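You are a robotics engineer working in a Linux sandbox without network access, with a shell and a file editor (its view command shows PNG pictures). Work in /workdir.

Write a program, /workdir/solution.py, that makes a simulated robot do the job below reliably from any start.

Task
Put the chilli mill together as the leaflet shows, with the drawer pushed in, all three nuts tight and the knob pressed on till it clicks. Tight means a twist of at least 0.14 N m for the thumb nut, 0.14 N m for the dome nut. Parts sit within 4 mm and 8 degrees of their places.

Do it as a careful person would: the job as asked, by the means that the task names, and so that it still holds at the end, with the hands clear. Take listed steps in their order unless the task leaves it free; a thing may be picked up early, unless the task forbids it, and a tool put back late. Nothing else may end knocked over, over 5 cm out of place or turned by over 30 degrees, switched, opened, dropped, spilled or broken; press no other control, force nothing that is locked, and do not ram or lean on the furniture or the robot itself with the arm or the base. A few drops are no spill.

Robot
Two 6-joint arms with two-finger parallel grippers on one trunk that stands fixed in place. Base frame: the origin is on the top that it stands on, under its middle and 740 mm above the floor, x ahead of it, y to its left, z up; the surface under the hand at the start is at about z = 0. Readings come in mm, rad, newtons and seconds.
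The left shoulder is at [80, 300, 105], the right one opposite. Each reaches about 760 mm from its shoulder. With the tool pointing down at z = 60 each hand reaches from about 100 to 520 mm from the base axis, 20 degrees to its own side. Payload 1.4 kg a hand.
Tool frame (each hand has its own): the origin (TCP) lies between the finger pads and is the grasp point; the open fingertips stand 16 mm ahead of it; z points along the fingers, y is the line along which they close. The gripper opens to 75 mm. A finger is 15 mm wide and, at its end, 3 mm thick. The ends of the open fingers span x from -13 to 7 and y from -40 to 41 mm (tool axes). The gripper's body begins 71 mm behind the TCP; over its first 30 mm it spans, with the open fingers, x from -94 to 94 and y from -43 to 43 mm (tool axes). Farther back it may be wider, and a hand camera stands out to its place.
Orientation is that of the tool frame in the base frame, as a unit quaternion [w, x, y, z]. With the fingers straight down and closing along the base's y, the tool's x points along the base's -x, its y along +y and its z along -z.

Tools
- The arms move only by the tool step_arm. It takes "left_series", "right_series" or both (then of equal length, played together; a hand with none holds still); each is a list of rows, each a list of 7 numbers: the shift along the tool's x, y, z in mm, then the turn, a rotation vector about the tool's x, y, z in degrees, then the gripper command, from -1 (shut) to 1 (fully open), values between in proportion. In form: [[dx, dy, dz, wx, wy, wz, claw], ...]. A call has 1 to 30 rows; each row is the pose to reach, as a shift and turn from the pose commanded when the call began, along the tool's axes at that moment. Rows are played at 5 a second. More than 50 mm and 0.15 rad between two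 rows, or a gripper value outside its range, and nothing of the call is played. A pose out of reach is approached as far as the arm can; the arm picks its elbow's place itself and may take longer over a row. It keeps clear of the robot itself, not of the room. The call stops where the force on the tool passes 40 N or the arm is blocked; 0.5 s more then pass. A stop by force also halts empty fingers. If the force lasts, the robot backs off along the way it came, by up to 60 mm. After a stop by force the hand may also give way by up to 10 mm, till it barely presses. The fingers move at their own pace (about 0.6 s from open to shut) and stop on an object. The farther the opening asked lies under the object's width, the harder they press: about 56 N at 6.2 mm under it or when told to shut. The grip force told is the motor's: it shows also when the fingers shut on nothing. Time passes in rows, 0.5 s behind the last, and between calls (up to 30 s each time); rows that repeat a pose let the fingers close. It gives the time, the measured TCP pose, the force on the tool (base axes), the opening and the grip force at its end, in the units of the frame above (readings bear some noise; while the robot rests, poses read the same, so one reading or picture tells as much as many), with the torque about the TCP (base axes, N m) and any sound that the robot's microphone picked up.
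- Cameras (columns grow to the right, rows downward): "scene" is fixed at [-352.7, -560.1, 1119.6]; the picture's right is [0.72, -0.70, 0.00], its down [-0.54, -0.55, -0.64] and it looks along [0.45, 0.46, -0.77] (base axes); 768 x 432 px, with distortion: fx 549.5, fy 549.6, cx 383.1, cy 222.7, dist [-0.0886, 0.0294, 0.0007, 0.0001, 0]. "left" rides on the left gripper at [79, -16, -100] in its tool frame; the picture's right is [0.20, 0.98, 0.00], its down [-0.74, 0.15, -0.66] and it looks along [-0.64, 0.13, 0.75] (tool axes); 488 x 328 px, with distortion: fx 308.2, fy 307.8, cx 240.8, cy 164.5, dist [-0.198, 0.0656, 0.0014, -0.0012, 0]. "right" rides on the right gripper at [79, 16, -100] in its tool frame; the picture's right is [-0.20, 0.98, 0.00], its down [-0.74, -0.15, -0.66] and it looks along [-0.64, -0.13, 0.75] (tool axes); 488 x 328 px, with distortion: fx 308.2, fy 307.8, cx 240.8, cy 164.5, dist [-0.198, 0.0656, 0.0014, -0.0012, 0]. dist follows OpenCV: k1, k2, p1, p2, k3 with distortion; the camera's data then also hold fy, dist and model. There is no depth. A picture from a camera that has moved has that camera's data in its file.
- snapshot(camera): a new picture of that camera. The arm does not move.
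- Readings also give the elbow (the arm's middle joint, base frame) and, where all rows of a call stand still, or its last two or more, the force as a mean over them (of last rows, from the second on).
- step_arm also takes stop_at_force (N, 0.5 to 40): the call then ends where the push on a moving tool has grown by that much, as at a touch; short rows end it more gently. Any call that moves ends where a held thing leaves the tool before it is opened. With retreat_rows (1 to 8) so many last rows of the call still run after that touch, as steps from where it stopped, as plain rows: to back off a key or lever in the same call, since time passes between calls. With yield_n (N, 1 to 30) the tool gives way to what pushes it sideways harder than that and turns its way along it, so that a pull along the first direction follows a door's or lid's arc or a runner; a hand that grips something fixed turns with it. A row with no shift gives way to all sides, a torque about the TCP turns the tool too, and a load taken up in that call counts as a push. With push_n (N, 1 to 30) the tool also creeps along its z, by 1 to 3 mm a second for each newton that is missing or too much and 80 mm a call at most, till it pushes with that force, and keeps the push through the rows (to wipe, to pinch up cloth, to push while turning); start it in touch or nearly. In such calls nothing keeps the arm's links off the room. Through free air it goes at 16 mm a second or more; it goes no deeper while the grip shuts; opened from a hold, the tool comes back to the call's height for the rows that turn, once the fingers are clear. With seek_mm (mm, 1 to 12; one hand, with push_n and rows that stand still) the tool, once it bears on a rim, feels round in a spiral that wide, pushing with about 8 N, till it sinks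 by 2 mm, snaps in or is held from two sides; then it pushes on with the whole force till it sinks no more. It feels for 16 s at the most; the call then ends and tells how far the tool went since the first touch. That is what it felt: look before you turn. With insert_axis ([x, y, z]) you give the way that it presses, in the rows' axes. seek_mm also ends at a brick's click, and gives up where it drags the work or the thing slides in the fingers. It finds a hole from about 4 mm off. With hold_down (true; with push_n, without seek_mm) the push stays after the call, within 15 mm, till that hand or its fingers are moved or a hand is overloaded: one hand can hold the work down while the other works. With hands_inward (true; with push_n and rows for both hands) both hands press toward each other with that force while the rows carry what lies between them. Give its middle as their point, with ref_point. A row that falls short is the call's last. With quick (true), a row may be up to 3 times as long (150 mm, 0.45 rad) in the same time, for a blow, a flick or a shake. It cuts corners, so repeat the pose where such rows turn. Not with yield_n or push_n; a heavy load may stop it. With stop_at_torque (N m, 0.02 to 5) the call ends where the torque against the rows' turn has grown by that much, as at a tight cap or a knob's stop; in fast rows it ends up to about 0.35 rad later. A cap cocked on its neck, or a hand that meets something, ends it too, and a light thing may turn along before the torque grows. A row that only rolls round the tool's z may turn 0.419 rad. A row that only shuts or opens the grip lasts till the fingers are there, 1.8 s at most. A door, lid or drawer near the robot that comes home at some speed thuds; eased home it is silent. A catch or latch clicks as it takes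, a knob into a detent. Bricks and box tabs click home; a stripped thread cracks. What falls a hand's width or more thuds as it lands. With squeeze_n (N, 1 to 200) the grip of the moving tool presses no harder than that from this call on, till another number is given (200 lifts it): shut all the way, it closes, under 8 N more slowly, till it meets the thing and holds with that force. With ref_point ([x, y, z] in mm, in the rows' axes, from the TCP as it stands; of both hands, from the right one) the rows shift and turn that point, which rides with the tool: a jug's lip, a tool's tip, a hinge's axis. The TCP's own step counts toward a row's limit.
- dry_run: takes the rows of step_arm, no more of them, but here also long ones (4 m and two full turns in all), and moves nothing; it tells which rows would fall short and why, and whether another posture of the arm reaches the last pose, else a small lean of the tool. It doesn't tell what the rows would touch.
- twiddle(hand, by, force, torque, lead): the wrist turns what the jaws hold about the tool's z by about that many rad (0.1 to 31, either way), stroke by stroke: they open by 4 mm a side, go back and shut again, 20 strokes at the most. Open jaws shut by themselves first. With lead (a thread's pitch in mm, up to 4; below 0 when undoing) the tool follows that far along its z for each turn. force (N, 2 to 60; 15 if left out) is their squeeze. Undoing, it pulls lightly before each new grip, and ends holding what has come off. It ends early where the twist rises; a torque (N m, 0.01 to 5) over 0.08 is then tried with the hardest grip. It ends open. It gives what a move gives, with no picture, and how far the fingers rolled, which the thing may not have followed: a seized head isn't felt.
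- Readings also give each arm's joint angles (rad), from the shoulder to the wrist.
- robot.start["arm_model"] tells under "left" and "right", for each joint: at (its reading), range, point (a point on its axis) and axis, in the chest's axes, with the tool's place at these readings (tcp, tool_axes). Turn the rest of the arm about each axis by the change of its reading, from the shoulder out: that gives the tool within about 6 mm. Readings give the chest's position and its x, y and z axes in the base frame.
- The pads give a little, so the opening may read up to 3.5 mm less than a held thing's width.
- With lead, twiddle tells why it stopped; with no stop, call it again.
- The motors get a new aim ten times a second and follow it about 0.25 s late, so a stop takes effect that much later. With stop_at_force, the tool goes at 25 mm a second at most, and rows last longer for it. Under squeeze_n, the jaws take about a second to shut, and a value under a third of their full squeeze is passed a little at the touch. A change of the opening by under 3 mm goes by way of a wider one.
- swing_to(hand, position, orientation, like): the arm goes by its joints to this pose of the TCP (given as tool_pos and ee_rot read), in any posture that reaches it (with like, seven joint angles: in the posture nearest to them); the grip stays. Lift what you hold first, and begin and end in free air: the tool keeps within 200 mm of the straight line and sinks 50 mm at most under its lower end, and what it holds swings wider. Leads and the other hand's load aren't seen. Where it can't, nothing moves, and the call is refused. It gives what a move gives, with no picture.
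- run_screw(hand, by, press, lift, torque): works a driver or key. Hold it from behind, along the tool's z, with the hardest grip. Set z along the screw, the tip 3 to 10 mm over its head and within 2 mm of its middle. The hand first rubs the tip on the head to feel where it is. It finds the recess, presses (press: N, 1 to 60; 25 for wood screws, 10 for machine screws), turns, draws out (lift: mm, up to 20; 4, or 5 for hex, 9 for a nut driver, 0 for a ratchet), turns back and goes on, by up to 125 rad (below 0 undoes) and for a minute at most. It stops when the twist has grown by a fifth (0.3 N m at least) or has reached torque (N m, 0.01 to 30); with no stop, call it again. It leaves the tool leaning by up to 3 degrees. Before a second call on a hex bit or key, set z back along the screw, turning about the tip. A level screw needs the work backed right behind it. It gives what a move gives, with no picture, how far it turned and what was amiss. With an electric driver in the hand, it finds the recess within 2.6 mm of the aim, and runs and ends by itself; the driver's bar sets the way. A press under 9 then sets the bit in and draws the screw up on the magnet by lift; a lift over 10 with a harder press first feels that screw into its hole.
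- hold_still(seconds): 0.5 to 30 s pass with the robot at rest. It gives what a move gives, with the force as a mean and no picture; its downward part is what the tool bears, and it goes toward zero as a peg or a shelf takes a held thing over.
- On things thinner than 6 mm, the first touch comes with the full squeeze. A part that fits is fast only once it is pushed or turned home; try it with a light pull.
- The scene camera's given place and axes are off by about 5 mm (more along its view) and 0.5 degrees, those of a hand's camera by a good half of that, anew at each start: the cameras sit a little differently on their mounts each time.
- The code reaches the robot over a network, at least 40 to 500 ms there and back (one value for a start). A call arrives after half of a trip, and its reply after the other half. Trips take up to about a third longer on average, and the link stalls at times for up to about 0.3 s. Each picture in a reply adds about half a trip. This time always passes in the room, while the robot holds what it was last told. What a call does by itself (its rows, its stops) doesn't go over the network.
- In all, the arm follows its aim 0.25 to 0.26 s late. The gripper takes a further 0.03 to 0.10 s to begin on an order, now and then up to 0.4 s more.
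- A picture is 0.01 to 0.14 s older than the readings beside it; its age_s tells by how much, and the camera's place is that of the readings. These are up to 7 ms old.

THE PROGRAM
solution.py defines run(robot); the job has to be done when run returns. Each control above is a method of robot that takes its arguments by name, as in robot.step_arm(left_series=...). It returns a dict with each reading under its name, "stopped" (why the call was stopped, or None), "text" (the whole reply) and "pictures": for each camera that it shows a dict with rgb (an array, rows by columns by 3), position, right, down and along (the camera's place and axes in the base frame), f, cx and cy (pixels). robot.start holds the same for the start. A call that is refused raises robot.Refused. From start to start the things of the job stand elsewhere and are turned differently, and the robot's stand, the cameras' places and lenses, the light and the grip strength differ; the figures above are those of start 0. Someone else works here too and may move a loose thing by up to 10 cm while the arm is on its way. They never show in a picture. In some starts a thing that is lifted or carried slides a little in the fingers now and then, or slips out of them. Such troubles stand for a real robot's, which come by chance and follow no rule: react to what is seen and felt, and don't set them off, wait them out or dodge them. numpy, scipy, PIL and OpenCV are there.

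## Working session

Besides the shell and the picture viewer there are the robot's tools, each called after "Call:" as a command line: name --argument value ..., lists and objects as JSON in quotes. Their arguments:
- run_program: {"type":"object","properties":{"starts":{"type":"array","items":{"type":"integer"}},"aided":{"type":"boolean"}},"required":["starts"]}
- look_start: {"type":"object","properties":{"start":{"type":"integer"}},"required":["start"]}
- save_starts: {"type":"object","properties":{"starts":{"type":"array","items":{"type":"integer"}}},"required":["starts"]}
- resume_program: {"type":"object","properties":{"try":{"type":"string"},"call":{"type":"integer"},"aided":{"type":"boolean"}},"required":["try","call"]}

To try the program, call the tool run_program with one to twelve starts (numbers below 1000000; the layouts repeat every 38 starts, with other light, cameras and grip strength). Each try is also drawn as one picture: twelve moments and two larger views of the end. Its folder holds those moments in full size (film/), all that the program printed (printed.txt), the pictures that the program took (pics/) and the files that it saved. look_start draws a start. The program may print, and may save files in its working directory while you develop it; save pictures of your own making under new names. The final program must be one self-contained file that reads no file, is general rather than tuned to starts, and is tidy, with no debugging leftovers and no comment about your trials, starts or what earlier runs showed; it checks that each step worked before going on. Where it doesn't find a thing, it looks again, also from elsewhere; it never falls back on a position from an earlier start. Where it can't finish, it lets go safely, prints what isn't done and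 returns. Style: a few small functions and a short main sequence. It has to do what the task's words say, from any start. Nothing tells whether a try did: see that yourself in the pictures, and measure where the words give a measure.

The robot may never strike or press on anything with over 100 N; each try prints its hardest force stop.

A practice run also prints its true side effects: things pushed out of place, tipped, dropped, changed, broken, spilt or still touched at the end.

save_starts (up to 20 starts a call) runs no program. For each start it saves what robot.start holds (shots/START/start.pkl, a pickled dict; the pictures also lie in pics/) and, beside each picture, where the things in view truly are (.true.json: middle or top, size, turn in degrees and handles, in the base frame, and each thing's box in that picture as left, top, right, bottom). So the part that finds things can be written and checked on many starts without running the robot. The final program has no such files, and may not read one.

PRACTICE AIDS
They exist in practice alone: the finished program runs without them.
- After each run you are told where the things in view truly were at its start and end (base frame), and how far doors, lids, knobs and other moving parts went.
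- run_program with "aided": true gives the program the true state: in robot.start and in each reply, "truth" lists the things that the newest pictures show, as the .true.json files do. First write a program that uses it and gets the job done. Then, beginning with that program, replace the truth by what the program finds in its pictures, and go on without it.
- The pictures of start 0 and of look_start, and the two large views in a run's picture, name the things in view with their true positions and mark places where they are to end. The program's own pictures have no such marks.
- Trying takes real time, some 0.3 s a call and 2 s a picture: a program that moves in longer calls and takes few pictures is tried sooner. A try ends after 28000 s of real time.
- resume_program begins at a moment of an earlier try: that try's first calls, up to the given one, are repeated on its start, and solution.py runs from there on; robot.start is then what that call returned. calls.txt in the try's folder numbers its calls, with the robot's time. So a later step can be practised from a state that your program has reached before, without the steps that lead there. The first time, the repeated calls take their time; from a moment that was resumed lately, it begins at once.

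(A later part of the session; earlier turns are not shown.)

```bash
cd /workdir/dev; cat src/50_plan.py
```

```text
# ---------------------------------------------------------------- planning

BLOCKED = 1000              # the cost of a pose that collides or is out of reach
TOO_DEAR = 100
AZIMUTHS = np.arange(0, 360, 10)
TILTS = np.arange(-172.5, 181, 7.5)
SKEWS = [move(z=PAD - abs(angle) / 7, roll=angle) @ move(z=-PAD) for angle in (0, 12, -12, 24, -24, 36, -36)]


@cache
def grips(kind):
    """Tool poses in a part's frame by (azimuth, tilt, height), and what each costs by itself."""
    azimuth, tilt, height = np.meshgrid(AZIMUTHS, TILTS, kind.heights, indexing='ij')
    tools = move(z=height, yaw=azimuth) @ move(pitch=180 - tilt) @ move(z=-PAD)
    hand = hand_balls('left', kind.width + 6.5)
    gap = kind.shape.distance(apply(tools, hand[:, :3])) - hand[:, 3]
    clear = (gap > np.where(hand[:, 2] > -70, 2.5, 8)).all(-1) & (azimuth % kind.grip_step == 0)
    return tools, np.where(clear, ((tilt - 8) / 45) ** 2 + 0.05 * abs(height - kind.heights[0]), BLOCKED)


def without(things, *unwanted):
    return [thing for thing in things if thing not in unwanted]


def lifted(pose, rise=30):
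    """The way straight up from a pose."""
    return move(z=np.linspace(0, rise, 3)) @ pose


def shortfall(share, bulk=0):
    """The cost of having only this share of the room wanted; what is bulky minds the last bit the most."""
    lack = np.maximum(1 - share, 0)
    return (lack ** 2 + bulk * lack ** 6).sum(-1) + BLOCKED * (share < 0).any(-1)


class Bench:
    """What is known of the things around the robot."""

    def __init__(self, robot):
        self.robot = robot
        self.arms = [Arm(robot, side) for side in ('left', 'right')]
        self.arms[0].twin, self.arms[1].twin = self.arms[::-1]
        self.case = self.board = self.dish = None
        self.loose, self.fitted, self.clutter, self.lost, self.mistakes = [], [], [], [], []
        self.vain_searches = 0
        self.unsteady = CRANK, KNOB     # fitted parts with too much play to place a camera by

    def near_arms(self):
        return [arm for arm in self.arms if abs(arm.base[1] - self.case.pose[1, 3]) < 760]

    def things(self):
        return [self.case, *self.fitted, *self.loose]

    def missing(self):
        kinds = [part.kind for part in self.loose + self.fitted]
        return [kind for kind in dict.fromkeys(PARTS) if kinds.count(kind) < PARTS.count(kind)]

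    def off_board(self, points):
        """How far points lie outside the board's outline; below zero inside it."""
        x, y, _ = np.moveaxis(abs((points - self.board.pose[:3, 3]) @ self.board.pose[:3, :3]), -1, 0)
        return corner_distance(x - 160, y - 380)

    def level(self, points):
        """The height of the table, the board, the case or its empty pocket under points."""
        on_case = self.case.distance(points * (1, 1, 0) + (0, 0, 60)) < 0
        pocket = (abs(points - self.case.pose[:3, 3])[..., :2].max(-1) < 18) & (len(self.fitted) < 2)
        return BOARD_TOP * (self.off_board(points) < 0) + CASE_TOP * on_case - 7.5 * pocket

    def way_out(self, part):
        """Poses straight up from a part till it is free; over the case that is above all of the mill."""
        foot = part.pose[:3, 3]
        rise = self.case.pose[2, 3] + (200 if self.fitted[1:] else 110) - foot[2] if self.level(foot) > CASE_TOP else 0
        return lifted(part.pose, max(rise, 30))

    def resting(self, shape, pose):
        """A pose moved up or down till the shape stands on what lies under it."""
        points = apply(pose, shape.points[::3])
        return move(z=(self.level(points) - points[:, 2]).max()) @ pose

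    def forget(self, part):
        """A part is not where it was thought to be."""
        self.loose.remove(part)
        self.lost.append(part)
        self.mistakes.append(part)

    def fixtures(self):
        trunk = move(*np.mean([arm.error[9:11] for arm in self.arms], 0))
        return [Thing(MAST_FOOT, trunk), Thing(MAST, trunk @ move(z=80, pitch=-20)),
                *(Thing(ARM_FOOT, trunk @ move(*arm.base)) for arm in self.arms)]

    def obstacles(self):
        around = [self.dish, Thing(DISH_FOOD, self.dish.pose), Thing(LEAFLET_ROOM, self.board.pose @ LEAFLET_BY_BOARD)]
        return [*self.things(), *self.clutter, *self.fixtures(), *around]

    def crowding(self, points, radii, room, obstacles):
        """The cost of balls coming near the table, the board and the obstacles."""
        share = (np.minimum(points[..., 2], self.board.distance(points)) - radii) / np.maximum(room - 2.5, 1.5)
        radii, room = np.broadcast_to(radii, share.shape), np.broadcast_to(room, share.shape)
        for thing in obstacles:
            near = ((points - thing.middle) ** 2).sum(-1) < (thing.shape.radius + radii + room) ** 2
            if near.any():
                share[near] = np.minimum(share[near], (thing.distance(points[near]) - radii[near]) / room[near])
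        return shortfall(share.clip(-0.1), radii)

    def posture_cost(self, arm, joints, opening, obstacles):
        """What postures cost for being near joint limits, a straight elbow, the robot itself or obstacles."""
        cost = 4 * shortfall((arm.slack(joints) - 0.03) / 0.15) + 25 * np.maximum(0.9 - joints[:, 2], 0) ** 2
        cost += arm.refusal_cost(joints)
        free = cost < BLOCKED
        if free.any():
            gaps = arm.self_gap(joints[free], arm.twin.read if arm.twin.load else arm.twin.parked)
            cost[free] += 9 * shortfall((gaps[:, None] + 4) / 26) + self.crowding(*arm.balls(joints[free], opening), obstacles) / 2
        return cost

    def stance_costs(self, kind, way, obstacles, so_far=0, skew=move(), dip=0.2):
        """By (arm, azimuth, tilt, height), so_far plus the cost of gripping a part at way[0] and holding it along the way."""
        tools, own = grips(kind)
        tools = tools @ skew
        costs = np.where((own < BLOCKED) & (tools[..., :3, 2] @ way[0][2, :3] < -dip), np.zeros((2, 1, 1, 1)) + so_far, BLOCKED)
        wide = min(kind.width + 12, OPEN)
        stances = [(way[0], 0, wide), (move(z=12) @ way[0], 38, wide)] + [(pose, 0, kind.width) for pose in way[1:]]
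        for arm, cost in zip(self.arms, costs):
            for pose, back, opening in stances:
                free = cost < TOO_DEAR
                if free.any():
                    joints = arm.joints_for(pose @ tools[free] @ move(z=-back))
                    cost[free] += self.posture_cost(arm, joints, opening, obstacles + (arm.twin.body() if arm.twin.load else [])) / 2
            free = cost < TOO_DEAR
            middle, eyes = apply(way[0], kind.shape.middle), (way[0] @ tools[free] @ arm.mount)[:, None, :3, 3]
            sight = middle + np.linspace(0.2, 0.8, 7)[:, None] * (eyes - middle)
            cost[free] += np.minimum(self.crowding(sight, 4, 10, obstacles), 4)
        return np.where(costs < TOO_DEAR, costs, BLOCKED)

    def path_cost(self, arm, path):
        """What joint rows cost for coming near anything with the arm or its load."""
        points, radii, room = arm.balls(path, arm.opening)
        if arm.load:
            carried = arm.load.shape.points[::len(arm.load.shape.points) // 60]
            points = np.concatenate([points, apply(arm.tool_at(path) @ arm.grip, carried)], 1)
            radii, room = np.r_[radii, [0] * len(carried)], np.r_[room, [4] * len(carried)]
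        costs = self.crowding(points, radii, room + 16, without(self.obstacles() + arm.twin.body(), arm.load))
        costs[:min(np.argmin(costs >= BLOCKED), 4)] /= 20      # the way out of a tight place
        return 3 * costs.sum() + (np.clip(18 - arm.self_gap(path, arm.twin.read), 0, 50) ** 2).sum() / 15

    def route(self, arm, goal):
        """Joint rows from here to the goal, raised and swung in or out as far as what lies between asks."""
        ends = arm.tool_at(np.array([arm.read, goal]))
        x, y, _ = unit((arm.base - ends[:, :3, 3]) * (1, 1, 0)).T[:, None] * np.array([[0], [70], [-60], [-120]])
        heights = np.array([70, 120, 170, 220, 270, 330, 400])[:, None, None]
        options = [[arm.read, goal]]
        for (rise, fall), *swung in arm.nearest(move(x, y, np.maximum(heights - ends[:, 2, 3], 0)) @ ends):
            options += [[arm.read, rise, *vias, fall, goal] for vias in ([], *swung[:2])]
            options += [[arm.read, *vias, goal] for vias in swung[1:]]
        best, least = None, np.inf
        for path in sorted((arm.through(np.array(vias)) for vias in options), key=len):
            if 0.3 * len(path) < least and (cost := 0.3 * len(path) + self.path_cost(arm, path)) < least:
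                best, least = path, cost
        if least >= 3 * BLOCKED:
            raise Trouble('there is no free way for the %s arm' % arm.side)
        return best[(len(best) - 1) % 2::2]


@dataclass
class Carry:
    """One way to take a part from where it lies to a goal."""
    cost: float
    arm: Arm
    tool: np.ndarray        # the grip, in the part's frame
    goal: np.ndarray
    final: bool = True      # or the goal is a stopover
    skew: np.ndarray = field(default_factory=move)      # the hand closes leaning sideways, and that tips the part

    def pick(self, part):
        return part.pose @ self.tool @ self.skew


def cheapest(costs):
    return np.unravel_index(costs.argmin(), costs.shape)


def free_places(bench, part, obstacles, count=6):
    """Places on the board with room for a part, near it and the mill but apart from each other."""
    x, y = np.meshgrid(np.arange(-110, 111, 20), np.arange(-340, 341, 20))
    places = apply(bench.board.pose, np.c_[x.ravel(), y.ravel(), np.full(x.size, 25)])
    room = np.min([15 - bench.off_board(places), *(thing.distance(places) for thing in obstacles)], 0) - part.kind.width / 2
    worth = np.minimum(room, 65) - 0.08 * sum(norm(places - thing.middle, axis=1) for thing in (part, bench.case))
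    found = []
    while len(found) < count and (room > 20).any():
        found.append(places[np.argmax(np.where(room > 20, worth, -np.inf))])
        room[norm(places - found[-1], axis=1) < 100] = 0
    return found


def stopovers(bench, part, leans, tools):
    """Poses in which a part may be let go on the board, each with the pose that it then rests in.

    The part leans about the line along which one of the tools closes.
    """
    obstacles = [Thing(DRAWER_LANE, bench.case.pose), *without(bench.obstacles(), part)]
    tilts = {tuple(np.round(sign * angle * unit(tool[:3, 1] * (1, 1, 0)))) for tool in tools for angle in leans for sign in (1, -1)}
    for place, tilt, yaw in product(free_places(bench, part, obstacles), sorted(tilts), range(0, 360, 30)):
        angle = norm(tilt)
        final = 0 if angle <= part.kind.tipping else 90 if abs(angle - 90) < 16 else angle
        held, rest = (bench.resting(part.shape, move(*place, yaw=yaw) @ move(0, 0, 0, *a * unit(np.array(tilt))) @ move(*-part.shape.middle))
                      for a in (angle, final))
        points = apply(held, part.shape.points[::8])
        if bench.off_board(points).max() < -4 and all(thing.distance(points).min() > 16 for thing in obstacles):
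            yield held, rest


def pick_costs(bench, part, obstacles):
    """What each grip costs where a part lies, and the index of the skew that it needs."""
    (tools, own), costs = grips(part.kind), []
    for index, skew in enumerate(SKEWS):
        costs.append(bench.stance_costs(part.kind, bench.way_out(part), obstacles, own + 4 * ((index + 1) // 2), skew))
        for carry, penalty, angle in part.failed:
            near = norm(untwist(inv(tools @ skew) @ carry.tool @ carry.skew)[..., 3:], axis=-1) < angle
            costs[-1][bench.arms.index(carry.arm)] += penalty * near
        if costs[0].min() < 6:
            break
    return np.min(costs, 0), np.argmin(costs, 0)


def plan(bench, part, way, aside=False):
    """The cheapest carry that brings a part to way[0] or, failing that, to where it can be gripped better."""
    kind, obstacles = part.kind, without(bench.obstacles(), part)
    tools, own = grips(kind)
    turns = np.arange(0, len(AZIMUTHS), len(AZIMUTHS) // kind.symmetry)
    there = bench.stance_costs(kind, way, obstacles)
    there = np.array([np.roll(there, -turn, 1) for turn in turns])
    here, skews = pick_costs(bench, part, obstacles)
    direct = here + there + BLOCKED * (aside | (skews > 0))
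    turn, side, *grip = cheapest(direct)
    best = Carry(direct.min(), bench.arms[side], tools[tuple(grip)], way[0] @ move(yaw=AZIMUTHS[turns[turn]]))
    for leans, fee in (([0], 5), ([0.8 * kind.tipping, 90], 12), ([104], 20), ([135, 180], 60)):
        if best.cost < fee + 1 or here.min() >= BLOCKED or leans[0] and lean(part.pose) < 40 and best.cost < BLOCKED:
            break
        for held, rest in stopovers(bench, part, leans, [tools[cheapest(costs)] for costs in here if costs.min() < BLOCKED]):
            first = bench.stance_costs(kind, lifted(held), obstacles, np.where(here + fee < best.cost, here, BLOCKED))
            if first.min() + fee < min(best.cost, TOO_DEAR):
                second = bench.stance_costs(kind, lifted(rest), obstacles, own + there.min(0)).min()
                cost = fee + first.min() + min(second, 60 + lean(rest) / 5)
                if cost < best.cost:
                    side, *grip = cheapest(first)
                    best = Carry(cost, bench.arms[side], tools[tuple(grip)], held, False, SKEWS[skews[(side, *grip)]])
    return best
```

```bash
cd /workdir/dev; cat src/60_find.py src/65_search.py
```

```text
# ---------------------------------------------------------------- finding

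def balance(bench, arm, view):
    """Take the view's white from the board, or else from the camera's last picture of it."""
    x, y = np.meshgrid(np.arange(-150, 151, 20), np.arange(-370, 371, 20))
    points = apply(bench.board.pose, np.c_[x.ravel(), y.ravel(), np.full(x.size, BOARD_TOP)])
    points = points[view.unhidden(points, [bench.case, *view.cover, *view.near])]
    if len(points) > 30:
        arm.white = np.median(view.sample(view.smooth, view.pixels(points)[None])[0], 0)
    view.white = arm.white


def look(bench, arm):
    """A picture from the hand, its camera placed by the mill and, away from that, by the board."""
    view = arm.snapshot()
    if not arm.load and arm.opening > 25:
        arm.sight_fingers(view)
    view.near = bench.fixtures() + arm.twin.body() + arm.body()[:1]
    fixed = [bench.case, *(part for part in bench.fitted if part.kind not in bench.unsteady)]
    if norm((arm.tool - bench.case.pose)[:2, 3]) > 130:
        fixed.append(bench.board)
    arm.sight(view, fixed, without(bench.things(), *fixed))
    balance(bench, arm, view)
    return view


def go(bench, arm, joints):
    make_room(bench, arm)
    if arm.follow(bench.route(arm, joints))['stopped'] or norm((arm.tool - arm.tool_at(joints))[:3, 3]) > 35:
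        raise Trouble('the %s arm was stopped on its way' % arm.side)


def travel(bench, arm, tool):
    go(bench, arm, arm.nearest(tool))


def guesses_for(bench, part):
    """Poses that a resting part may have, with the play of their tilt: as believed, or leaning on the board's edge."""
    pose, foot = part.pose, part.pose[:3, 3]
    level = min((0, BOARD_TOP), key=lambda z: abs(z - foot[2]))
    upright = move(*foot[:2], (level + foot[2]) / 2, yaw=heading(pose))
    guesses = [(upright, 0.7) if lean(pose) < 3 and abs(level - foot[2]) < 5 else (pose, 3)]
    if lean(pose) < 40 and foot[2] < 16 and -6 < bench.off_board(foot) < 0.6 * part.kind.width:
        hinge = np.cross((0, 0, 1), unit(bench.off_board(foot + np.eye(3)) - bench.off_board(foot)))
        for angle in (0, 17, 30):
            leaning = twist([*part.middle, *angle * hinge]) @ move(yaw=heading(pose)) @ move(*-part.shape.middle)
            guesses.append((bench.resting(part.shape, leaning), 3.5))
    return guesses


def track(bench, view, part, sigma):
    """Correct a resting part's pose from a picture; tell how well it shows, 0 if it does not."""
    guesses, others, best = guesses_for(bench, part), without(bench.things(), part), 0.3
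    for play, handicap in ((sigma, 0), (3 * sigma, 0.08)):
        for index, (guess, tilt) in enumerate(guesses):
            prior = spread(play, play, max(2, play / 2), tilt, tilt, min(1.5 * play, 12))
            pose, fit = fit_thing(view, Thing(part.shape, guess, part.kind), prior, others, guesses=int(2 + play / 4))
            if fit.support - handicap - 0.02 * bool(index) > best:
                best, part.pose = fit.support - handicap, pose
        if best > 0.45:
            break
    return best * (best > 0.3)


def close_look(bench, point, used=()):
    """A picture of a point from near by, if possible from another side than the views used so far."""
    azimuth, tilt = np.meshgrid(np.arange(0, 360, 20), (-15, 0, 15, 30))
    tools = move(*point, yaw=azimuth.ravel()) @ move(pitch=180 - tilt.ravel()) @ move(z=np.array([[-75], [-120]]))
    tools, obstacles, costs = tools.reshape(-1, 4, 4), bench.obstacles(), []
    for arm in bench.arms:
        joints, rays = arm.joints_for(tools), (tools @ arm.mount)[:, :3, 3] - point
        cost = bench.posture_cost(arm, joints, OPEN, obstacles) + 0.5 * abs(joints - arm.read).max(1) + norm(rays, axis=1) / 40
        solid = [thing for thing in obstacles if thing.distance(point) > 3]
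        cost += np.minimum(bench.crowding(point + np.linspace(0.15, 0.8, 8)[:, None] * rays[:, None], 4, 10, solid), 10)
        cost += sum(6 * np.maximum(unit(rays) @ unit(view.pose[:3, 3] - point) - 0.5, 0) for view in used)
        costs.append(cost + 4 * abs(unit(rays)[:, 2] - 0.7) + BLOCKED * bool(arm.load))
    side, best = cheapest(np.array(costs))
    if costs[side][best] >= BLOCKED:
        raise Trouble('a place cannot be looked at')
    arm = bench.arms[side]
    arm.set_opening(OPEN)
    travel(bench, arm, tools[best])
    return look(bench, arm)


def make_room(bench, arm):
    """Take the other arm out of this one's way."""
    other = arm.twin
    if other in bench.near_arms() and not other.load and abs(other.read - other.parked)[:4].max() > 0.2:
        other.follow(bench.route(other, other.parked), rest=0)


# ---------------------------------------------------------------- searching

def find_mill(bench):
    """Place the case and its board by the scene camera, with the arms swung aside if they hide it."""
    def fit_at(pivot):
        for play in (45, 6):
            edges = view.edges([Thing(CASE, pivot), Thing(BOARD, pivot @ BOARD_UNDER_CASE)])
            fit = fit_edges(view, edges, pivot, spread(play, play, 0.1, 0.02, 0.02, 1.5), guesses=1 + play // 40)
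            pivot = pivot @ twist(fit.twist)
        return pivot, fit

    for swivel in (0, 0.7, -0.5, 1.3):
        for arm in bench.arms:
            arm.follow(arm.line(move(z=max(200 - arm.tool[2, 3], 0)) @ arm.tool, 150))
            arm.follow(np.r_[swivel * np.sign(arm.base[1]), arm.read[1:]])
        view = View(bench.robot.snapshot(camera='scene')['pictures']['scene'])
        view.near = bench.fixtures() + [thing for arm in bench.arms for thing in arm.body()]
        pose, fit = max((fit_at(move(x, y, BOARD_TOP)) for x in (240, 380) for y in range(-600, 601, 100)),
                        key=lambda option: option[1].evidence)
        if fit.support > 0.5 and fit.length > 700:
            bench.case, bench.board = Thing(CASE, pose), Thing(BOARD, pose @ BOARD_UNDER_CASE)
            bench.dish = Thing(DISH, bench.board.pose @ DISH_BY_BOARD)
            return
    raise Trouble('the mill is not found')


def outlooks(bench, arm, reaches):
    """Postures above all that may stand on the board, with the hand as steep as the wrist allows."""
    wrists = [(0, 0)] + [(s * yaw, s * roll) for s in (1, -1) for yaw in (0, -0.45) for roll in (0.7, 1.3, 1.85)]
    joints = np.array([straight + (swivel, 0, 0, 0, *wrist) for swivel in np.arange(-1.75, 1.8, 0.35) for wrist in wrists
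                       for straight in arm.nearest(move(*arm.base) @ move(np.array(reaches), 0, 180, pitch=180))])
    return joints[bench.posture_cost(arm, joints, OPEN, bench.obstacles() + [Thing(UNSEEN, bench.board.pose)]) < 5]


def clearness(bench, arm, joints, spots):
    """How well, from 0 to 1, the hand's camera shows spots from each of these postures."""
    cameras = arm.tool_at(joints) @ arm.mount
    local = apply(inv(cameras), spots)
    x, y, z = np.moveaxis(local, -1, 0)
    eyes, distance = cameras[:, None, :3, 3], norm(local, axis=-1)
    clear = (abs(x) < 0.8 * z) & (abs(y) < 0.5 * z) & (distance < 560)
    cover = np.concatenate([apply(inv(arm.mount) @ t.pose, t.shape.faces) for t in hand_cover(np.eye(4), OPEN)])
    clear[clear] = ~hidden(local[clear], cover)
    for share in (0.06, 0.12, 0.2, 0.3):
        clear[clear] = bench.case.distance((spots + share * (eyes - spots))[clear]) > 0
    steepness = (eyes - spots)[..., 2] / distance
    return clear * np.interp(distance, (380, 560), (1, 0)) * np.interp(steepness, (0.35, 0.6), (0, 1))


def sweep(bench, reaches):
    """Pictures from one outlook after another, each chosen to show the most of what is still unseen."""
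    spots = table_grid(bench, 25).reshape(-1, 3)
    on_case = spots[:, 2] > CASE_TOP
    want = 1 / (1 + np.maximum(bench.off_board(spots), 0) / 100)
    want += sum(8 * np.exp(-norm((spots - part.middle)[:, :2], axis=1) / 70) for part in bench.lost)
    want *= np.min([thing.distance(spots) for thing in bench.fixtures()], 0) > 0
    want /= want.sum()
    options = [(arm, outlooks(bench, arm, reaches)) for arm in bench.near_arms()]
    options = [(arm, *option) for arm, joints in options for option in zip(joints, clearness(bench, arm, joints, spots))]

    def gain(arm, joints, shows):
        worth = shows @ want * (1 if arm.error.any() else 0.3) + 0.5 * shows[on_case].mean() * (not arm.error.any())
        return worth / (1 + 0.25 * abs(joints - arm.read).max())

    while options:
        gains = [gain(*option) for option in options]
        if max(gains) < 0.008:
            return
        arm, joints, shows = options.pop(np.argmax(gains))
        with suppress(Trouble):
            arm.set_opening(OPEN)
            go(bench, arm, joints)
            want *= 1 - 0.9 * shows
            yield look(bench, arm)


def table_grid(bench, pitch):
    """Points just over the surfaces on which parts may lie."""
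    x, y = np.meshgrid(np.arange(-290, 182, pitch), np.arange(-480, 481, pitch))
    points = apply(bench.board.pose, np.stack([x, y, 0 * x], -1))
    points[..., 2] = bench.level(points) + 9
    return points


def explained(bench, view, things, width):
    """A mask of the lines on which the edges of the board, the dish, the hand and the given things show."""
    mask = np.zeros(view.smooth.shape[:2], np.uint8)
    for middle, extent in view.edges([bench.board, bench.dish, *view.cover, *things]):
        cv2.polylines(mask, [np.int32(view.pixels(middle + np.outer((-0.6, 0.6), extent)).round())], False, 1, width)
    return mask


def ignore_known(bench, view):
    """Keep the edges of fixed things from passing for those of a loose part."""
    view.grain = view.grain * np.float32(1 - 0.6 * explained(bench, view, [bench.case, *bench.fitted], 3))[..., None]


def oddness(bench, view, grid):
    """From 0 to 1, how full of unexplained edges a picture is at points of the grid; NaN where they are hidden."""
    contrast = np.sqrt(sum(view.gradients[:2]))
    edgy = np.clip(contrast - 0.7 - 2 * np.median(contrast), 0, 1) * (1 - explained(bench, view, bench.things(), 7))
    points = grid.reshape(-1, 3)
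    seen = view.unhidden(points, bench.obstacles() + view.cover + view.near) & (norm(points - view.pose[:3, 3], axis=1) < 620)
    seen = cv2.erode(np.float32(seen.reshape(grid.shape[:2])), np.ones((3, 3)))
    odd = view.sample(cv2.GaussianBlur(edgy, (0, 0), 1.5), view.pixels(grid))
    share = cv2.GaussianBlur(seen, (0, 0), 2.2)
    return np.where(share > 0.6, cv2.GaussianBlur(odd * seen, (0, 0), 2.2), np.nan)


@cache
def rests(kind):
    """The tilts in which a part can lie, upright first; a round or square one may also lean on something."""
    tilt, turn = np.meshgrid(np.arange(0, 181, 3), np.arange(0, 360 / kind.symmetry, 15))
    poses, points = move(pitch=tilt) @ move(yaw=turn), kind.shape.points[::3]
    height = (poses[..., 2, :3] @ (points.mean(0) - points).T).max(-1)
    stable = (height <= minimum_filter(height, (5, 9), mode=('wrap', 'nearest'))) & (tilt > 0) & ((tilt < 180) | (turn == 0))
    tilts = [move(), *poses[stable], *(move(pitch=angle) for angle in (27, 52, 72, 125) if kind.symmetry > 2)]
    return [tilt for tilt in tilts if lean(tilt) < 95 or not kind.reversible]


def likeness(view, kind, points):
    """From 0 to 1, how well the pixels that show each of the points match a kind's colour."""
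    play = (0.12, 0.18, 0.6) + abs(np.array(kind.tint)) * (0.3, 0.25, 0.1)
    return np.exp(-np.square((view.tints(points) - kind.tint) / play).sum(1))


def rough_fits(bench, view, spot, kind, tipped):
    """A quick fit near a spot for each way in which a part may lie."""
    shape, ray, play = kind.shape, view.pose[:3, 3] - spot, 0.45 * kind.shape.radius
    for tilt in rests(kind)[:None if tipped else 1]:
        for yaw in np.arange(0, 360 / (kind.symmetry if abs(tilt[2, 2]) > 0.999 else 1), 18 if shape.radius > 40 else 30):
            part = Thing(shape, bench.resting(shape, move(*spot, yaw=yaw) @ tilt @ move(*-shape.middle)), kind)
            part.pose = move(*ray[:2] * (part.middle - spot)[2] / ray[2]) @ part.pose
            pivot, edges = move(*part.middle), view.edges([part])
            stride = len(edges) // 70 + 1
            fit = fit_edges(view, edges[::stride] * [[1], [stride]], pivot, spread(play, play, 2, 4, 4, 7), guesses=1)
            part.pose = bench.resting(shape, pivot @ twist(fit.twist) @ inv(pivot) @ part.pose)
            yield part, fit


def temper(bench, view, part, fit):
    """Lower a fit's support if edges of one direction are missing, the colour is wrong or the part would have tipped."""
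    points = apply(part.pose, part.shape.points[::3])
    seen = view.unhidden(points, bench.things() + view.cover + view.near)
    fit.support = min(fit.support, fit.weakest + 0.2)
    fit.support *= min(1, 0.5 + 1.7 * likeness(view, part.kind, points[seen]).mean()) if seen.any() else 0
    fit.support -= 0.03 * (lean(part.pose) > 20)
    fit.share = seen.mean()
    return fit


def matches(bench, view, spot, kind, tipped):
    """Parts of a kind that may explain a spot by their edges and their colour, each with its fit."""
    options = sorted(rough_fits(bench, view, spot, kind, tipped), key=lambda option: -option[1].evidence)
    upright, others = ([option for option in options if (lean(option[0].pose) < 20) == wanted] for wanted in (True, False))
    for part, fit in upright[:3] + others[:4]:
        if fit.support > 0.24:
            part.pose, fit = max((fit_thing(view, Thing(kind.shape, guess, kind), spread(4, 4, 3, 5, 5, 5), bench.things(), guesses=1)
                                  for guess, _ in guesses_for(bench, part)), key=lambda option: option[1].support)
        yield part, temper(bench, view, part, fit)


def identify(bench, view, spot, tipped):
    """The missing part that best explains a spot, and how sure that is."""
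    x, y = np.meshgrid(*[np.arange(-18, 19, 3)] * 2)
    patch = spot + np.c_[x.ravel(), y.ravel(), 0 * x.ravel()]
    kinds = [kind for kind in bench.missing() if (likeness(view, kind, patch) > 0.4).mean() > 0.06]
    options = [option for kind in kinds for option in matches(bench, view, spot, kind, tipped)]
    part, fit = max(options, key=lambda option: option[1].evidence, default=(None, None))
    if not part or any(other.distance(part.middle) < 4 and other.shape.radius >= part.shape.radius for other in bench.loose):
        return None, 0
    mistakes = sum(other.kind is part.kind and norm((other.middle - part.middle)[:2]) < 12 for other in bench.mistakes)
    return part, fit.support * min(1, 0.15 + 1.2 * fit.share) - 0.04 * mistakes


def recognise(bench, view, bare, close_to=None):
    """Add the missing parts that a picture shows, and mark in bare where it shows none. Give the odd spots that are left."""
    grid, tried = table_grid(bench, 4), []
    for part in bench.loose:
        if view.unhidden(apply(part.pose, part.shape.points[::5]), view.cover + [bench.case]).mean() > 0.7:
            track(bench, view, part, 4)
    ignore_known(bench, view)
    while True:
        odd = oddness(bench, view, grid)
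        bare |= odd < 0.02
        odd = np.nan_to_num(odd) * ~bare
        peaks = (odd > 0.1) & (odd >= maximum_filter(odd, 13))
        for spot in [*grid[peaks][np.argsort(-odd[peaks])], *[close_to] * (close_to is not None)]:
            if all(norm(spot - other) > 20 for other in tried):
                tried.append(spot)
                close = close_to is not None and norm(spot - close_to) < 60
                part, sureness = identify(bench, view, spot, close)
                if sureness > (max(0.46 - 0.03 * bench.vain_searches, 0.38) if close else 0.55):
                    bench.loose = [other for other in bench.loose if part.distance(other.middle) > 2] + [part]
                    break
        else:
            return list(grid[peaks])


def search(bench, done):
    """Look for the missing parts till done: where they were lost, all over the table, then closely at what is doubtful."""
    def examine(point, looks):
        used = []
        with suppress(Trouble):
            while len(used) < looks and not done():
                used.append(close_look(bench, point, used))
                recognise(bench, used[-1], bare, point)

    for reaches in ((210, 290, 380), (250, 330, 420)):
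        bare, doubts = np.zeros(table_grid(bench, 4).shape[:2], bool), []
        for part in bench.lost:
            examine(part.middle * (1, 1, 0) + (0, 0, bench.level(part.middle) + 9), 1)
        for view in sweep(bench, reaches) if not done() else ():
            doubts += [(view, spot) for spot in recognise(bench, view, bare)]
            if done():
                break
        doubts = [(view, spot) for view, spot in doubts if not bare.ravel()[norm(table_grid(bench, 4) - spot, axis=2).argmin()]
                  and all(part.distance(spot) > 12 for part in bench.things())]
        seen = []
        for _, spot in sorted(doubts, key=lambda doubt: -identify(bench, *doubt, True)[1]) if not done() else ():
            if len(seen) < 8 and all(norm(spot - other) > 45 for other in seen) and all(part.distance(spot) > 12 for part in bench.loose):
                seen.append(spot)
                examine(spot, 2 if len(seen) < 4 else 1)
        bench.lost = [part for part in bench.lost if part.kind in bench.missing()]
        bench.vain_searches = 0 if done() else bench.vain_searches + 1
        if done():
            return [spot for _, spot in doubts]
    return []


def survey(bench):
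    """Find the mill, its parts, and what else stands beside the board."""
    find_mill(bench)
    for spot in search(bench, lambda: not bench.missing()):
        if bench.off_board(spot) > 25 and all(part.distance(spot) > 50 for part in bench.loose):
            bench.clutter.append(Thing(CLUTTER, move(*spot[:2])))


def likeliest(bench, views, part):
    """The way to lie, near a part's pose, that two pictures agree on best; and its support in them."""
    def fits(option):
        found = []
        for view, play in zip([*views, *views], (3, 3, 1.5, 1.5)):
            option.pose, fit = fit_thing(view, option, spread(*[play] * 6), bench.things(), guesses=1)
            found.append(temper(bench, view, option, fit))
        return option, found[2:]

    options = [option for view in views for option, fit in matches(bench, view, part.middle, part.kind, True) if fit.support > 0.25]
    option, found = max(map(fits, [Thing(part.shape, part.pose, part.kind), *options]),
                        key=lambda both: sum(fit.evidence for fit in both[1]))
    return option.pose, sum(fit.support * fit.length for fit in found) / (sum(fit.length for fit in found) + 20)


def scrutinise(bench, part):
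    """Settle from two sides how a part lies, or forget it if it is not there."""
    views = [close_look(bench, part.middle)]
    views.append(close_look(bench, part.middle, views))
    for view in views:
        ignore_known(bench, view)
    bench.loose.remove(part)
    pose, support = likeliest(bench, views, part)
    bench.loose.append(part)
    if support > max(0.4 - 0.02 * bench.vain_searches, 0.32):
        part.pose, part.vetted = pose, True
    else:
        bench.forget(part)


def locate(bench, kind):
    """The loose parts of a kind, looked for anew if none is known. Those that have tipped or were lost are checked."""
    def known():
        return [part for part in bench.loose if part.kind is kind]

    for _ in range(4):
        if not known():
            search(bench, known)
        if not known():
            break
        for part in known():
            if not part.vetted and (lean(part.pose) > 20 or any(lost.kind is kind for lost in bench.mistakes)):
                scrutinise(bench, part)
        if known():
            return known()
    raise Trouble('the %s is not found' % kind.name)
```

```bash
cd /workdir/dev; cat src/70_handle.py src/90_main.py
```

```text
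# ---------------------------------------------------------------- handling

def regard_load(bench, arm):
    """Check that the load is still held, and correct the grip from a new picture."""
    load = arm.load
    if not arm.holds(load.kind):
        raise Trouble('the %s is not in the fingers' % load.kind.name)
    view, others = look(bench, arm), without(bench.things(), load)
    pad = arm.tool @ move(z=PAD)
    down = unit(-pad[2, :3] * (1, 0, 1))
    slips = [(1.5, 0, move())] + [(5, 0.1 + slide / 600 + abs(swing) / 900, move(*slide * down, pitch=swing))
                                  for swing in (0, 20, -20, 45, -45) for slide in (0, 10, 20, 30)]
    best = 0.25
    for play, handicap, slip in slips:
        prior = spread(play, 0.4, play, 0.5, 1.5 * play, 0.5)
        prior[3:, 3:] += 9 * np.outer(load.pose[2, :3] @ pad[:3, :3], load.pose[2, :3] @ pad[:3, :3])
        pose, fit = fit_thing(view, Thing(load.shape, pad @ slip @ inv(pad) @ load.pose, load.kind), prior, others, pad)
        if fit.support - handicap > best and fit.length > 60:
            best, arm.grip = fit.support - handicap, inv(arm.tool) @ pose
        if best > 0.42:
            break
    load.pose = arm.tool @ arm.grip


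def check_grip(bench, carry):
    """Make sure that the load sits in the fingers about as planned."""
    arm = carry.arm
    regard_load(bench, arm)
    slip = untwist(move(z=-PAD) @ arm.grip @ carry.tool @ move(z=PAD))
    if norm(slip[:3]) > 7 or norm(slip[3:]) > 16:
        raise Trouble('the %s has slid in the fingers' % arm.load.kind.name)


def best_opening(bench, part, carry):
    """What the pick of a carry costs with the opening that suits it best, and that opening."""
    joints, obstacles = carry.arm.joints_for(carry.pick(part))[None], without(bench.obstacles(), part)
    return min((bench.posture_cost(carry.arm, joints, opening, obstacles)[0] - opening / 20, opening)
               for opening in np.minimum(part.kind.width + np.array([26, 20, 16, 12]), OPEN))


def approach(bench, part, carry):
    """Bring the open hand before a part; tell whether that lies as it was planned for."""
    arm, expected = carry.arm, part.pose
    planned, opening = best_opening(bench, part, carry)
    arm.set_opening(opening)
    part.failed.append((carry, 6, 25))
    travel(bench, arm, move(z=12) @ carry.pick(part) @ move(z=-38))
    support = track(bench, look(bench, arm), part, 5)
    if not support:
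        bench.forget(part)
        return False
    if support < 0.52 and not part.vetted:
        part.failed.pop()
        scrutinise(bench, part)
        return False
    change, (cost, opening) = untwist(inv(expected) @ part.pose), best_opening(bench, part, carry)
    if norm(change[:3]) > 12 or norm(change[3:]) > 15:
        part.failed, part.vetted = [], False
    elif cost > planned + 5:
        part.failed.pop()
    else:
        arm.set_opening(opening)
        return True
    return False


def lift(bench, arm):
    arm.follow(arm.line(bench.way_out(arm.load)[-1] @ inv(arm.load.pose) @ arm.tool, 70))


def grasp(bench, part, carry):
    """Close the hand on a part. If the fingertips stick on what it stands on, lift them and aim higher."""
    arm, rise, sticking = carry.arm, 0, False
    for _ in range(4):
        if sticking:
            rise += 1.5
            arm.follow(arm.line(move(z=8) @ arm.tool))
        sticking = arm.settle(arm.line(move(z=rise) @ carry.pick(part), 70), 1.5, limit=10)
        track(bench, look(bench, arm), part, 2)
        miss = norm((move(z=rise) @ carry.pick(part) - arm.tool)[:3, 3])
        if miss < 2.2 + rise / 3:
            break
    if miss > 6:
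        raise Trouble('the hand does not get to the %s' % part.kind.name)
    off = untwist(inv(carry.pick(part)) @ arm.tool)
    arm.set_opening(0, squeeze_n=200)
    if not arm.holds(part.kind):
        let_go(bench, arm)
        part.vetted = False
        raise Trouble('the fingers do not close on the %s' % part.kind.name)
    arm.load, arm.grip = part, inv(carry.tool @ twist(off * (1, 0, 1, 0, 1, 0)))


def take(bench, part, carry):
    grasp(bench, part, carry)
    lift(bench, carry.arm)
    check_grip(bench, carry)


def align(bench, arm, pose, within):
    """Bring the load to a pose in the air, by sight."""
    for _ in range(4):
        arm.settle(arm.line(pose @ inv(arm.grip), 60), 0.8 * within)
        regard_load(bench, arm)
        miss = norm((arm.load.pose - pose)[:3, 3] * (1, 1, 0.4))
        if miss < within + 0.4:
            return
    if miss > within + 2.5:
        raise Trouble('the %s cannot be lined up' % arm.load.kind.name)


def steer(arm, poses, **options):
    """Take the load through poses, whatever it touches."""
    return arm.follow(arm.nearest(poses @ inv(arm.grip), arm.grip[:3, 3]), **options)


def let_go(bench, arm):
    """Open the hand and draw it back along the line that leaves the most room."""
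    arm.load = None
    arm.set_opening(arm.opening + 15)
    tool, obstacles = arm.tool, bench.obstacles() + arm.twin.body()
    back, up = -tool[:3, 2], np.array([0, 0, 1])
    level = unit((back - 0.3 * tool[:3, 0]) * (1, 1, 0))

    def cost(path):
        points, radii, room = arm.balls(path, arm.opening)
        on_the_way = np.minimum(bench.crowding(points, radii, room, obstacles), 30).mean()
        return on_the_way + 0.1 * min(bench.crowding(points[-1], radii, room + 16, obstacles), 300) + len(path) / 10

    paths = [arm.line(move(*length * unit(way)) @ tool, 70) for length in (40, 70)
             for way in (back + 0.15 * up, back + up, up, back + level, level + 0.3 * up)]
    arm.follow(min(paths, key=cost), rest=1)


def set_down(bench, arm, pose):
    """Put the load on the board, and see how it comes to rest."""
    part = arm.load
    travel(bench, arm, move(z=25) @ pose @ inv(arm.grip))
    regard_load(bench, arm)
    arm.settle(arm.line(move(z=6) @ pose @ inv(arm.grip), 60), 1.5, limit=10)
    regard_load(bench, arm)
    steer(arm, move(z=np.array([4, 2, 0, -1, -1.5])) @ pose)
    let_go(bench, arm)
    part.failed, part.vetted = [], False
    if not track(bench, look(bench, arm), part, 4):
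        bench.forget(part)


def put_by(bench, arm, choice):
    """Set the load down where the grip that the hand has allows; each further choice is a worse place."""
    part = arm.load
    held = np.reshape([held for held, _ in stopovers(bench, part, (0, 0.8 * part.kind.tipping, 90, 104, 135, 180), [inv(arm.grip)])], (-1, 4, 4))
    drops = np.repeat((0, 7, 15), len(held))
    poses = move(z=drops) @ np.tile(held, (3, 1, 1))
    costs = bench.posture_cost(arm, arm.joints_for(poses @ inv(arm.grip)), arm.opening + 15, without(bench.obstacles(), part))
    costs += drops + lean(poses) / 3 + norm((poses - part.pose)[:, :3, 3], axis=1) / 100
    for _ in range(choice):
        costs[norm((poses - poses[np.argmin(costs)])[:, :3, 3], axis=1) < 50] += BLOCKED
    set_down(bench, arm, poses[np.argmin(costs)])


def choose(bench, parts, way, aside=False):
    """The part and the carry that cost the least, among those that the robot allows."""
    for _ in range(30):
        part, carry = min(((part, plan(bench, part, way, aside)) for part in parts), key=lambda option: option[1].cost)
        if carry.cost >= BLOCKED:
            break
        make_room(bench, carry.arm)
        ends = way @ inv(way[0]) @ carry.goal if carry.final else carry.goal[None]
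        if all(map(carry.arm.allows, (carry.pick(part), *ends @ carry.tool))):
            return part, carry
    bench.forget(part)
    raise Trouble('no grip on the %s leads to its place' % part.kind.name)


def fetch(bench, kind, way):
    """Pick up a part with a grip that suits its goal, gripping it anew on the way if need be."""
    for _ in range(7):
        part, carry = choose(bench, locate(bench, kind), way)
        if approach(bench, part, carry):
            take(bench, part, carry)
            if carry.final:
                return carry
            set_down(bench, carry.arm, carry.goal)
    raise Trouble('the %s cannot be picked up' % kind.name)


def recover(bench):
    """After a mishap, get both hands empty and clear."""
    for arm in bench.arms:
        for choice in range(3):
            if arm.load in bench.loose and arm.holds(arm.load.kind):
                with suppress(Trouble):
                    lift(bench, arm)
                    put_by(bench, arm, choice)
        if arm.load in bench.loose:
            bench.forget(arm.load)
        if arm.load or bench.crowding(*arm.balls(arm.read, arm.opening), bench.things()) >= BLOCKED:
            let_go(bench, arm)


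# ---------------------------------------------------------------- the job

STEPS = (
    (fit_drawer, Seat(DRAWER, (-30, 0, 21.5))),
    (fit_part, Seat(SPINDLE, (0, 0, 66), (Gate(6.3, wobble, 2.5, 6),), hover=12)),
    (fit_part, Seat(RING, (0, 0, 72.3), (Gate(116), Gate(7.2, corner_first, 2.5, 5, 4, depth=7)))),
    (fit_part, Seat(HOPPER, (0, 0, 79.8), (Gate(109), Gate(18.5, wobble, 4.5, depth=19)))),
    (fit_thumb_nut, Seat(NUT, (0, 66, 84.3), (Gate(13.7, wobble, 3.5),), proud=7)),
    (fit_thumb_nut, Seat(NUT, (0, -66, 84.3), (Gate(13.7, wobble, 3.5),), proud=7)),
    (fit_part, Seat(LID, (0, 0, 132.4), (Gate(55.5, wobble, 2, depth=18), Gate(33, wobble, 3, depth=20), Gate(5.5, wobble, 3, 2, depth=5)))),
    (fit_part, Seat(SPACER, (0, 0, 153.3), (Gate(34.6, wobble, 2, depth=18), Gate(12.3, wobble, 3, depth=13)))),
    (fit_part, Seat(CRANK, (0, 0, 164.3), (Gate(23.6, wobble, 3, depth=10), Gate(11.1, wobble, 2.5, 2, 12, 11),
                                           Gate(6.5, wobble, 1.5, 2, 4)))),
    (fit_dome_nut, Seat(DOME, (0, 0, 177), (Gate(10.9, wobble, 3.5),), proud=6)),
    (fit_knob, Seat(KNOB, (0, -78.1, 170.7), (Gate(20.5, wobble, 3.5, depth=12),))),
)


def attempt(bench, step, *arguments):
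    """Try a step and tell whether it worked; if not, get ready for a new try."""
    try:
        step(bench, *arguments)
        return True
    except Trouble as trouble:
        print(trouble)
        with suppress(Trouble):
            recover(bench)
        return False


def inspect(bench, done):
    """After a mishap, check the part fitted last if it is one that can fall off."""
    if bench.fitted and (bench.fitted[-1].kind is SPINDLE or len(bench.fitted) > done):
        bench.loose.append(bench.fitted.pop())
        confirm(bench, bench.loose[-1], bench.loose[-1].pose)


def assemble(bench):
    """Work through the steps, going back if a fitted part has fallen off; tell how many are done."""
    done, mishaps = 0, [0] * len(STEPS)
    while done < len(STEPS) and max(mishaps) < 8:
        if attempt(bench, *STEPS[done]):
            done += 1
        else:
            mishaps[done] += 1
            attempt(bench, inspect, done)
            done = min(done, len(bench.fitted))
    return done


def run(robot):
    bench, done = Bench(robot), 0
    if attempt(bench, survey) or attempt(bench, survey):
        done = assemble(bench)
        for arm in bench.arms:
            attempt(bench, make_room, arm)
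    left = [seat.kind.name for _, seat in STEPS[done:]]
    print('not done: ' + ', '.join(left) if left else 'the mill is put together')
```

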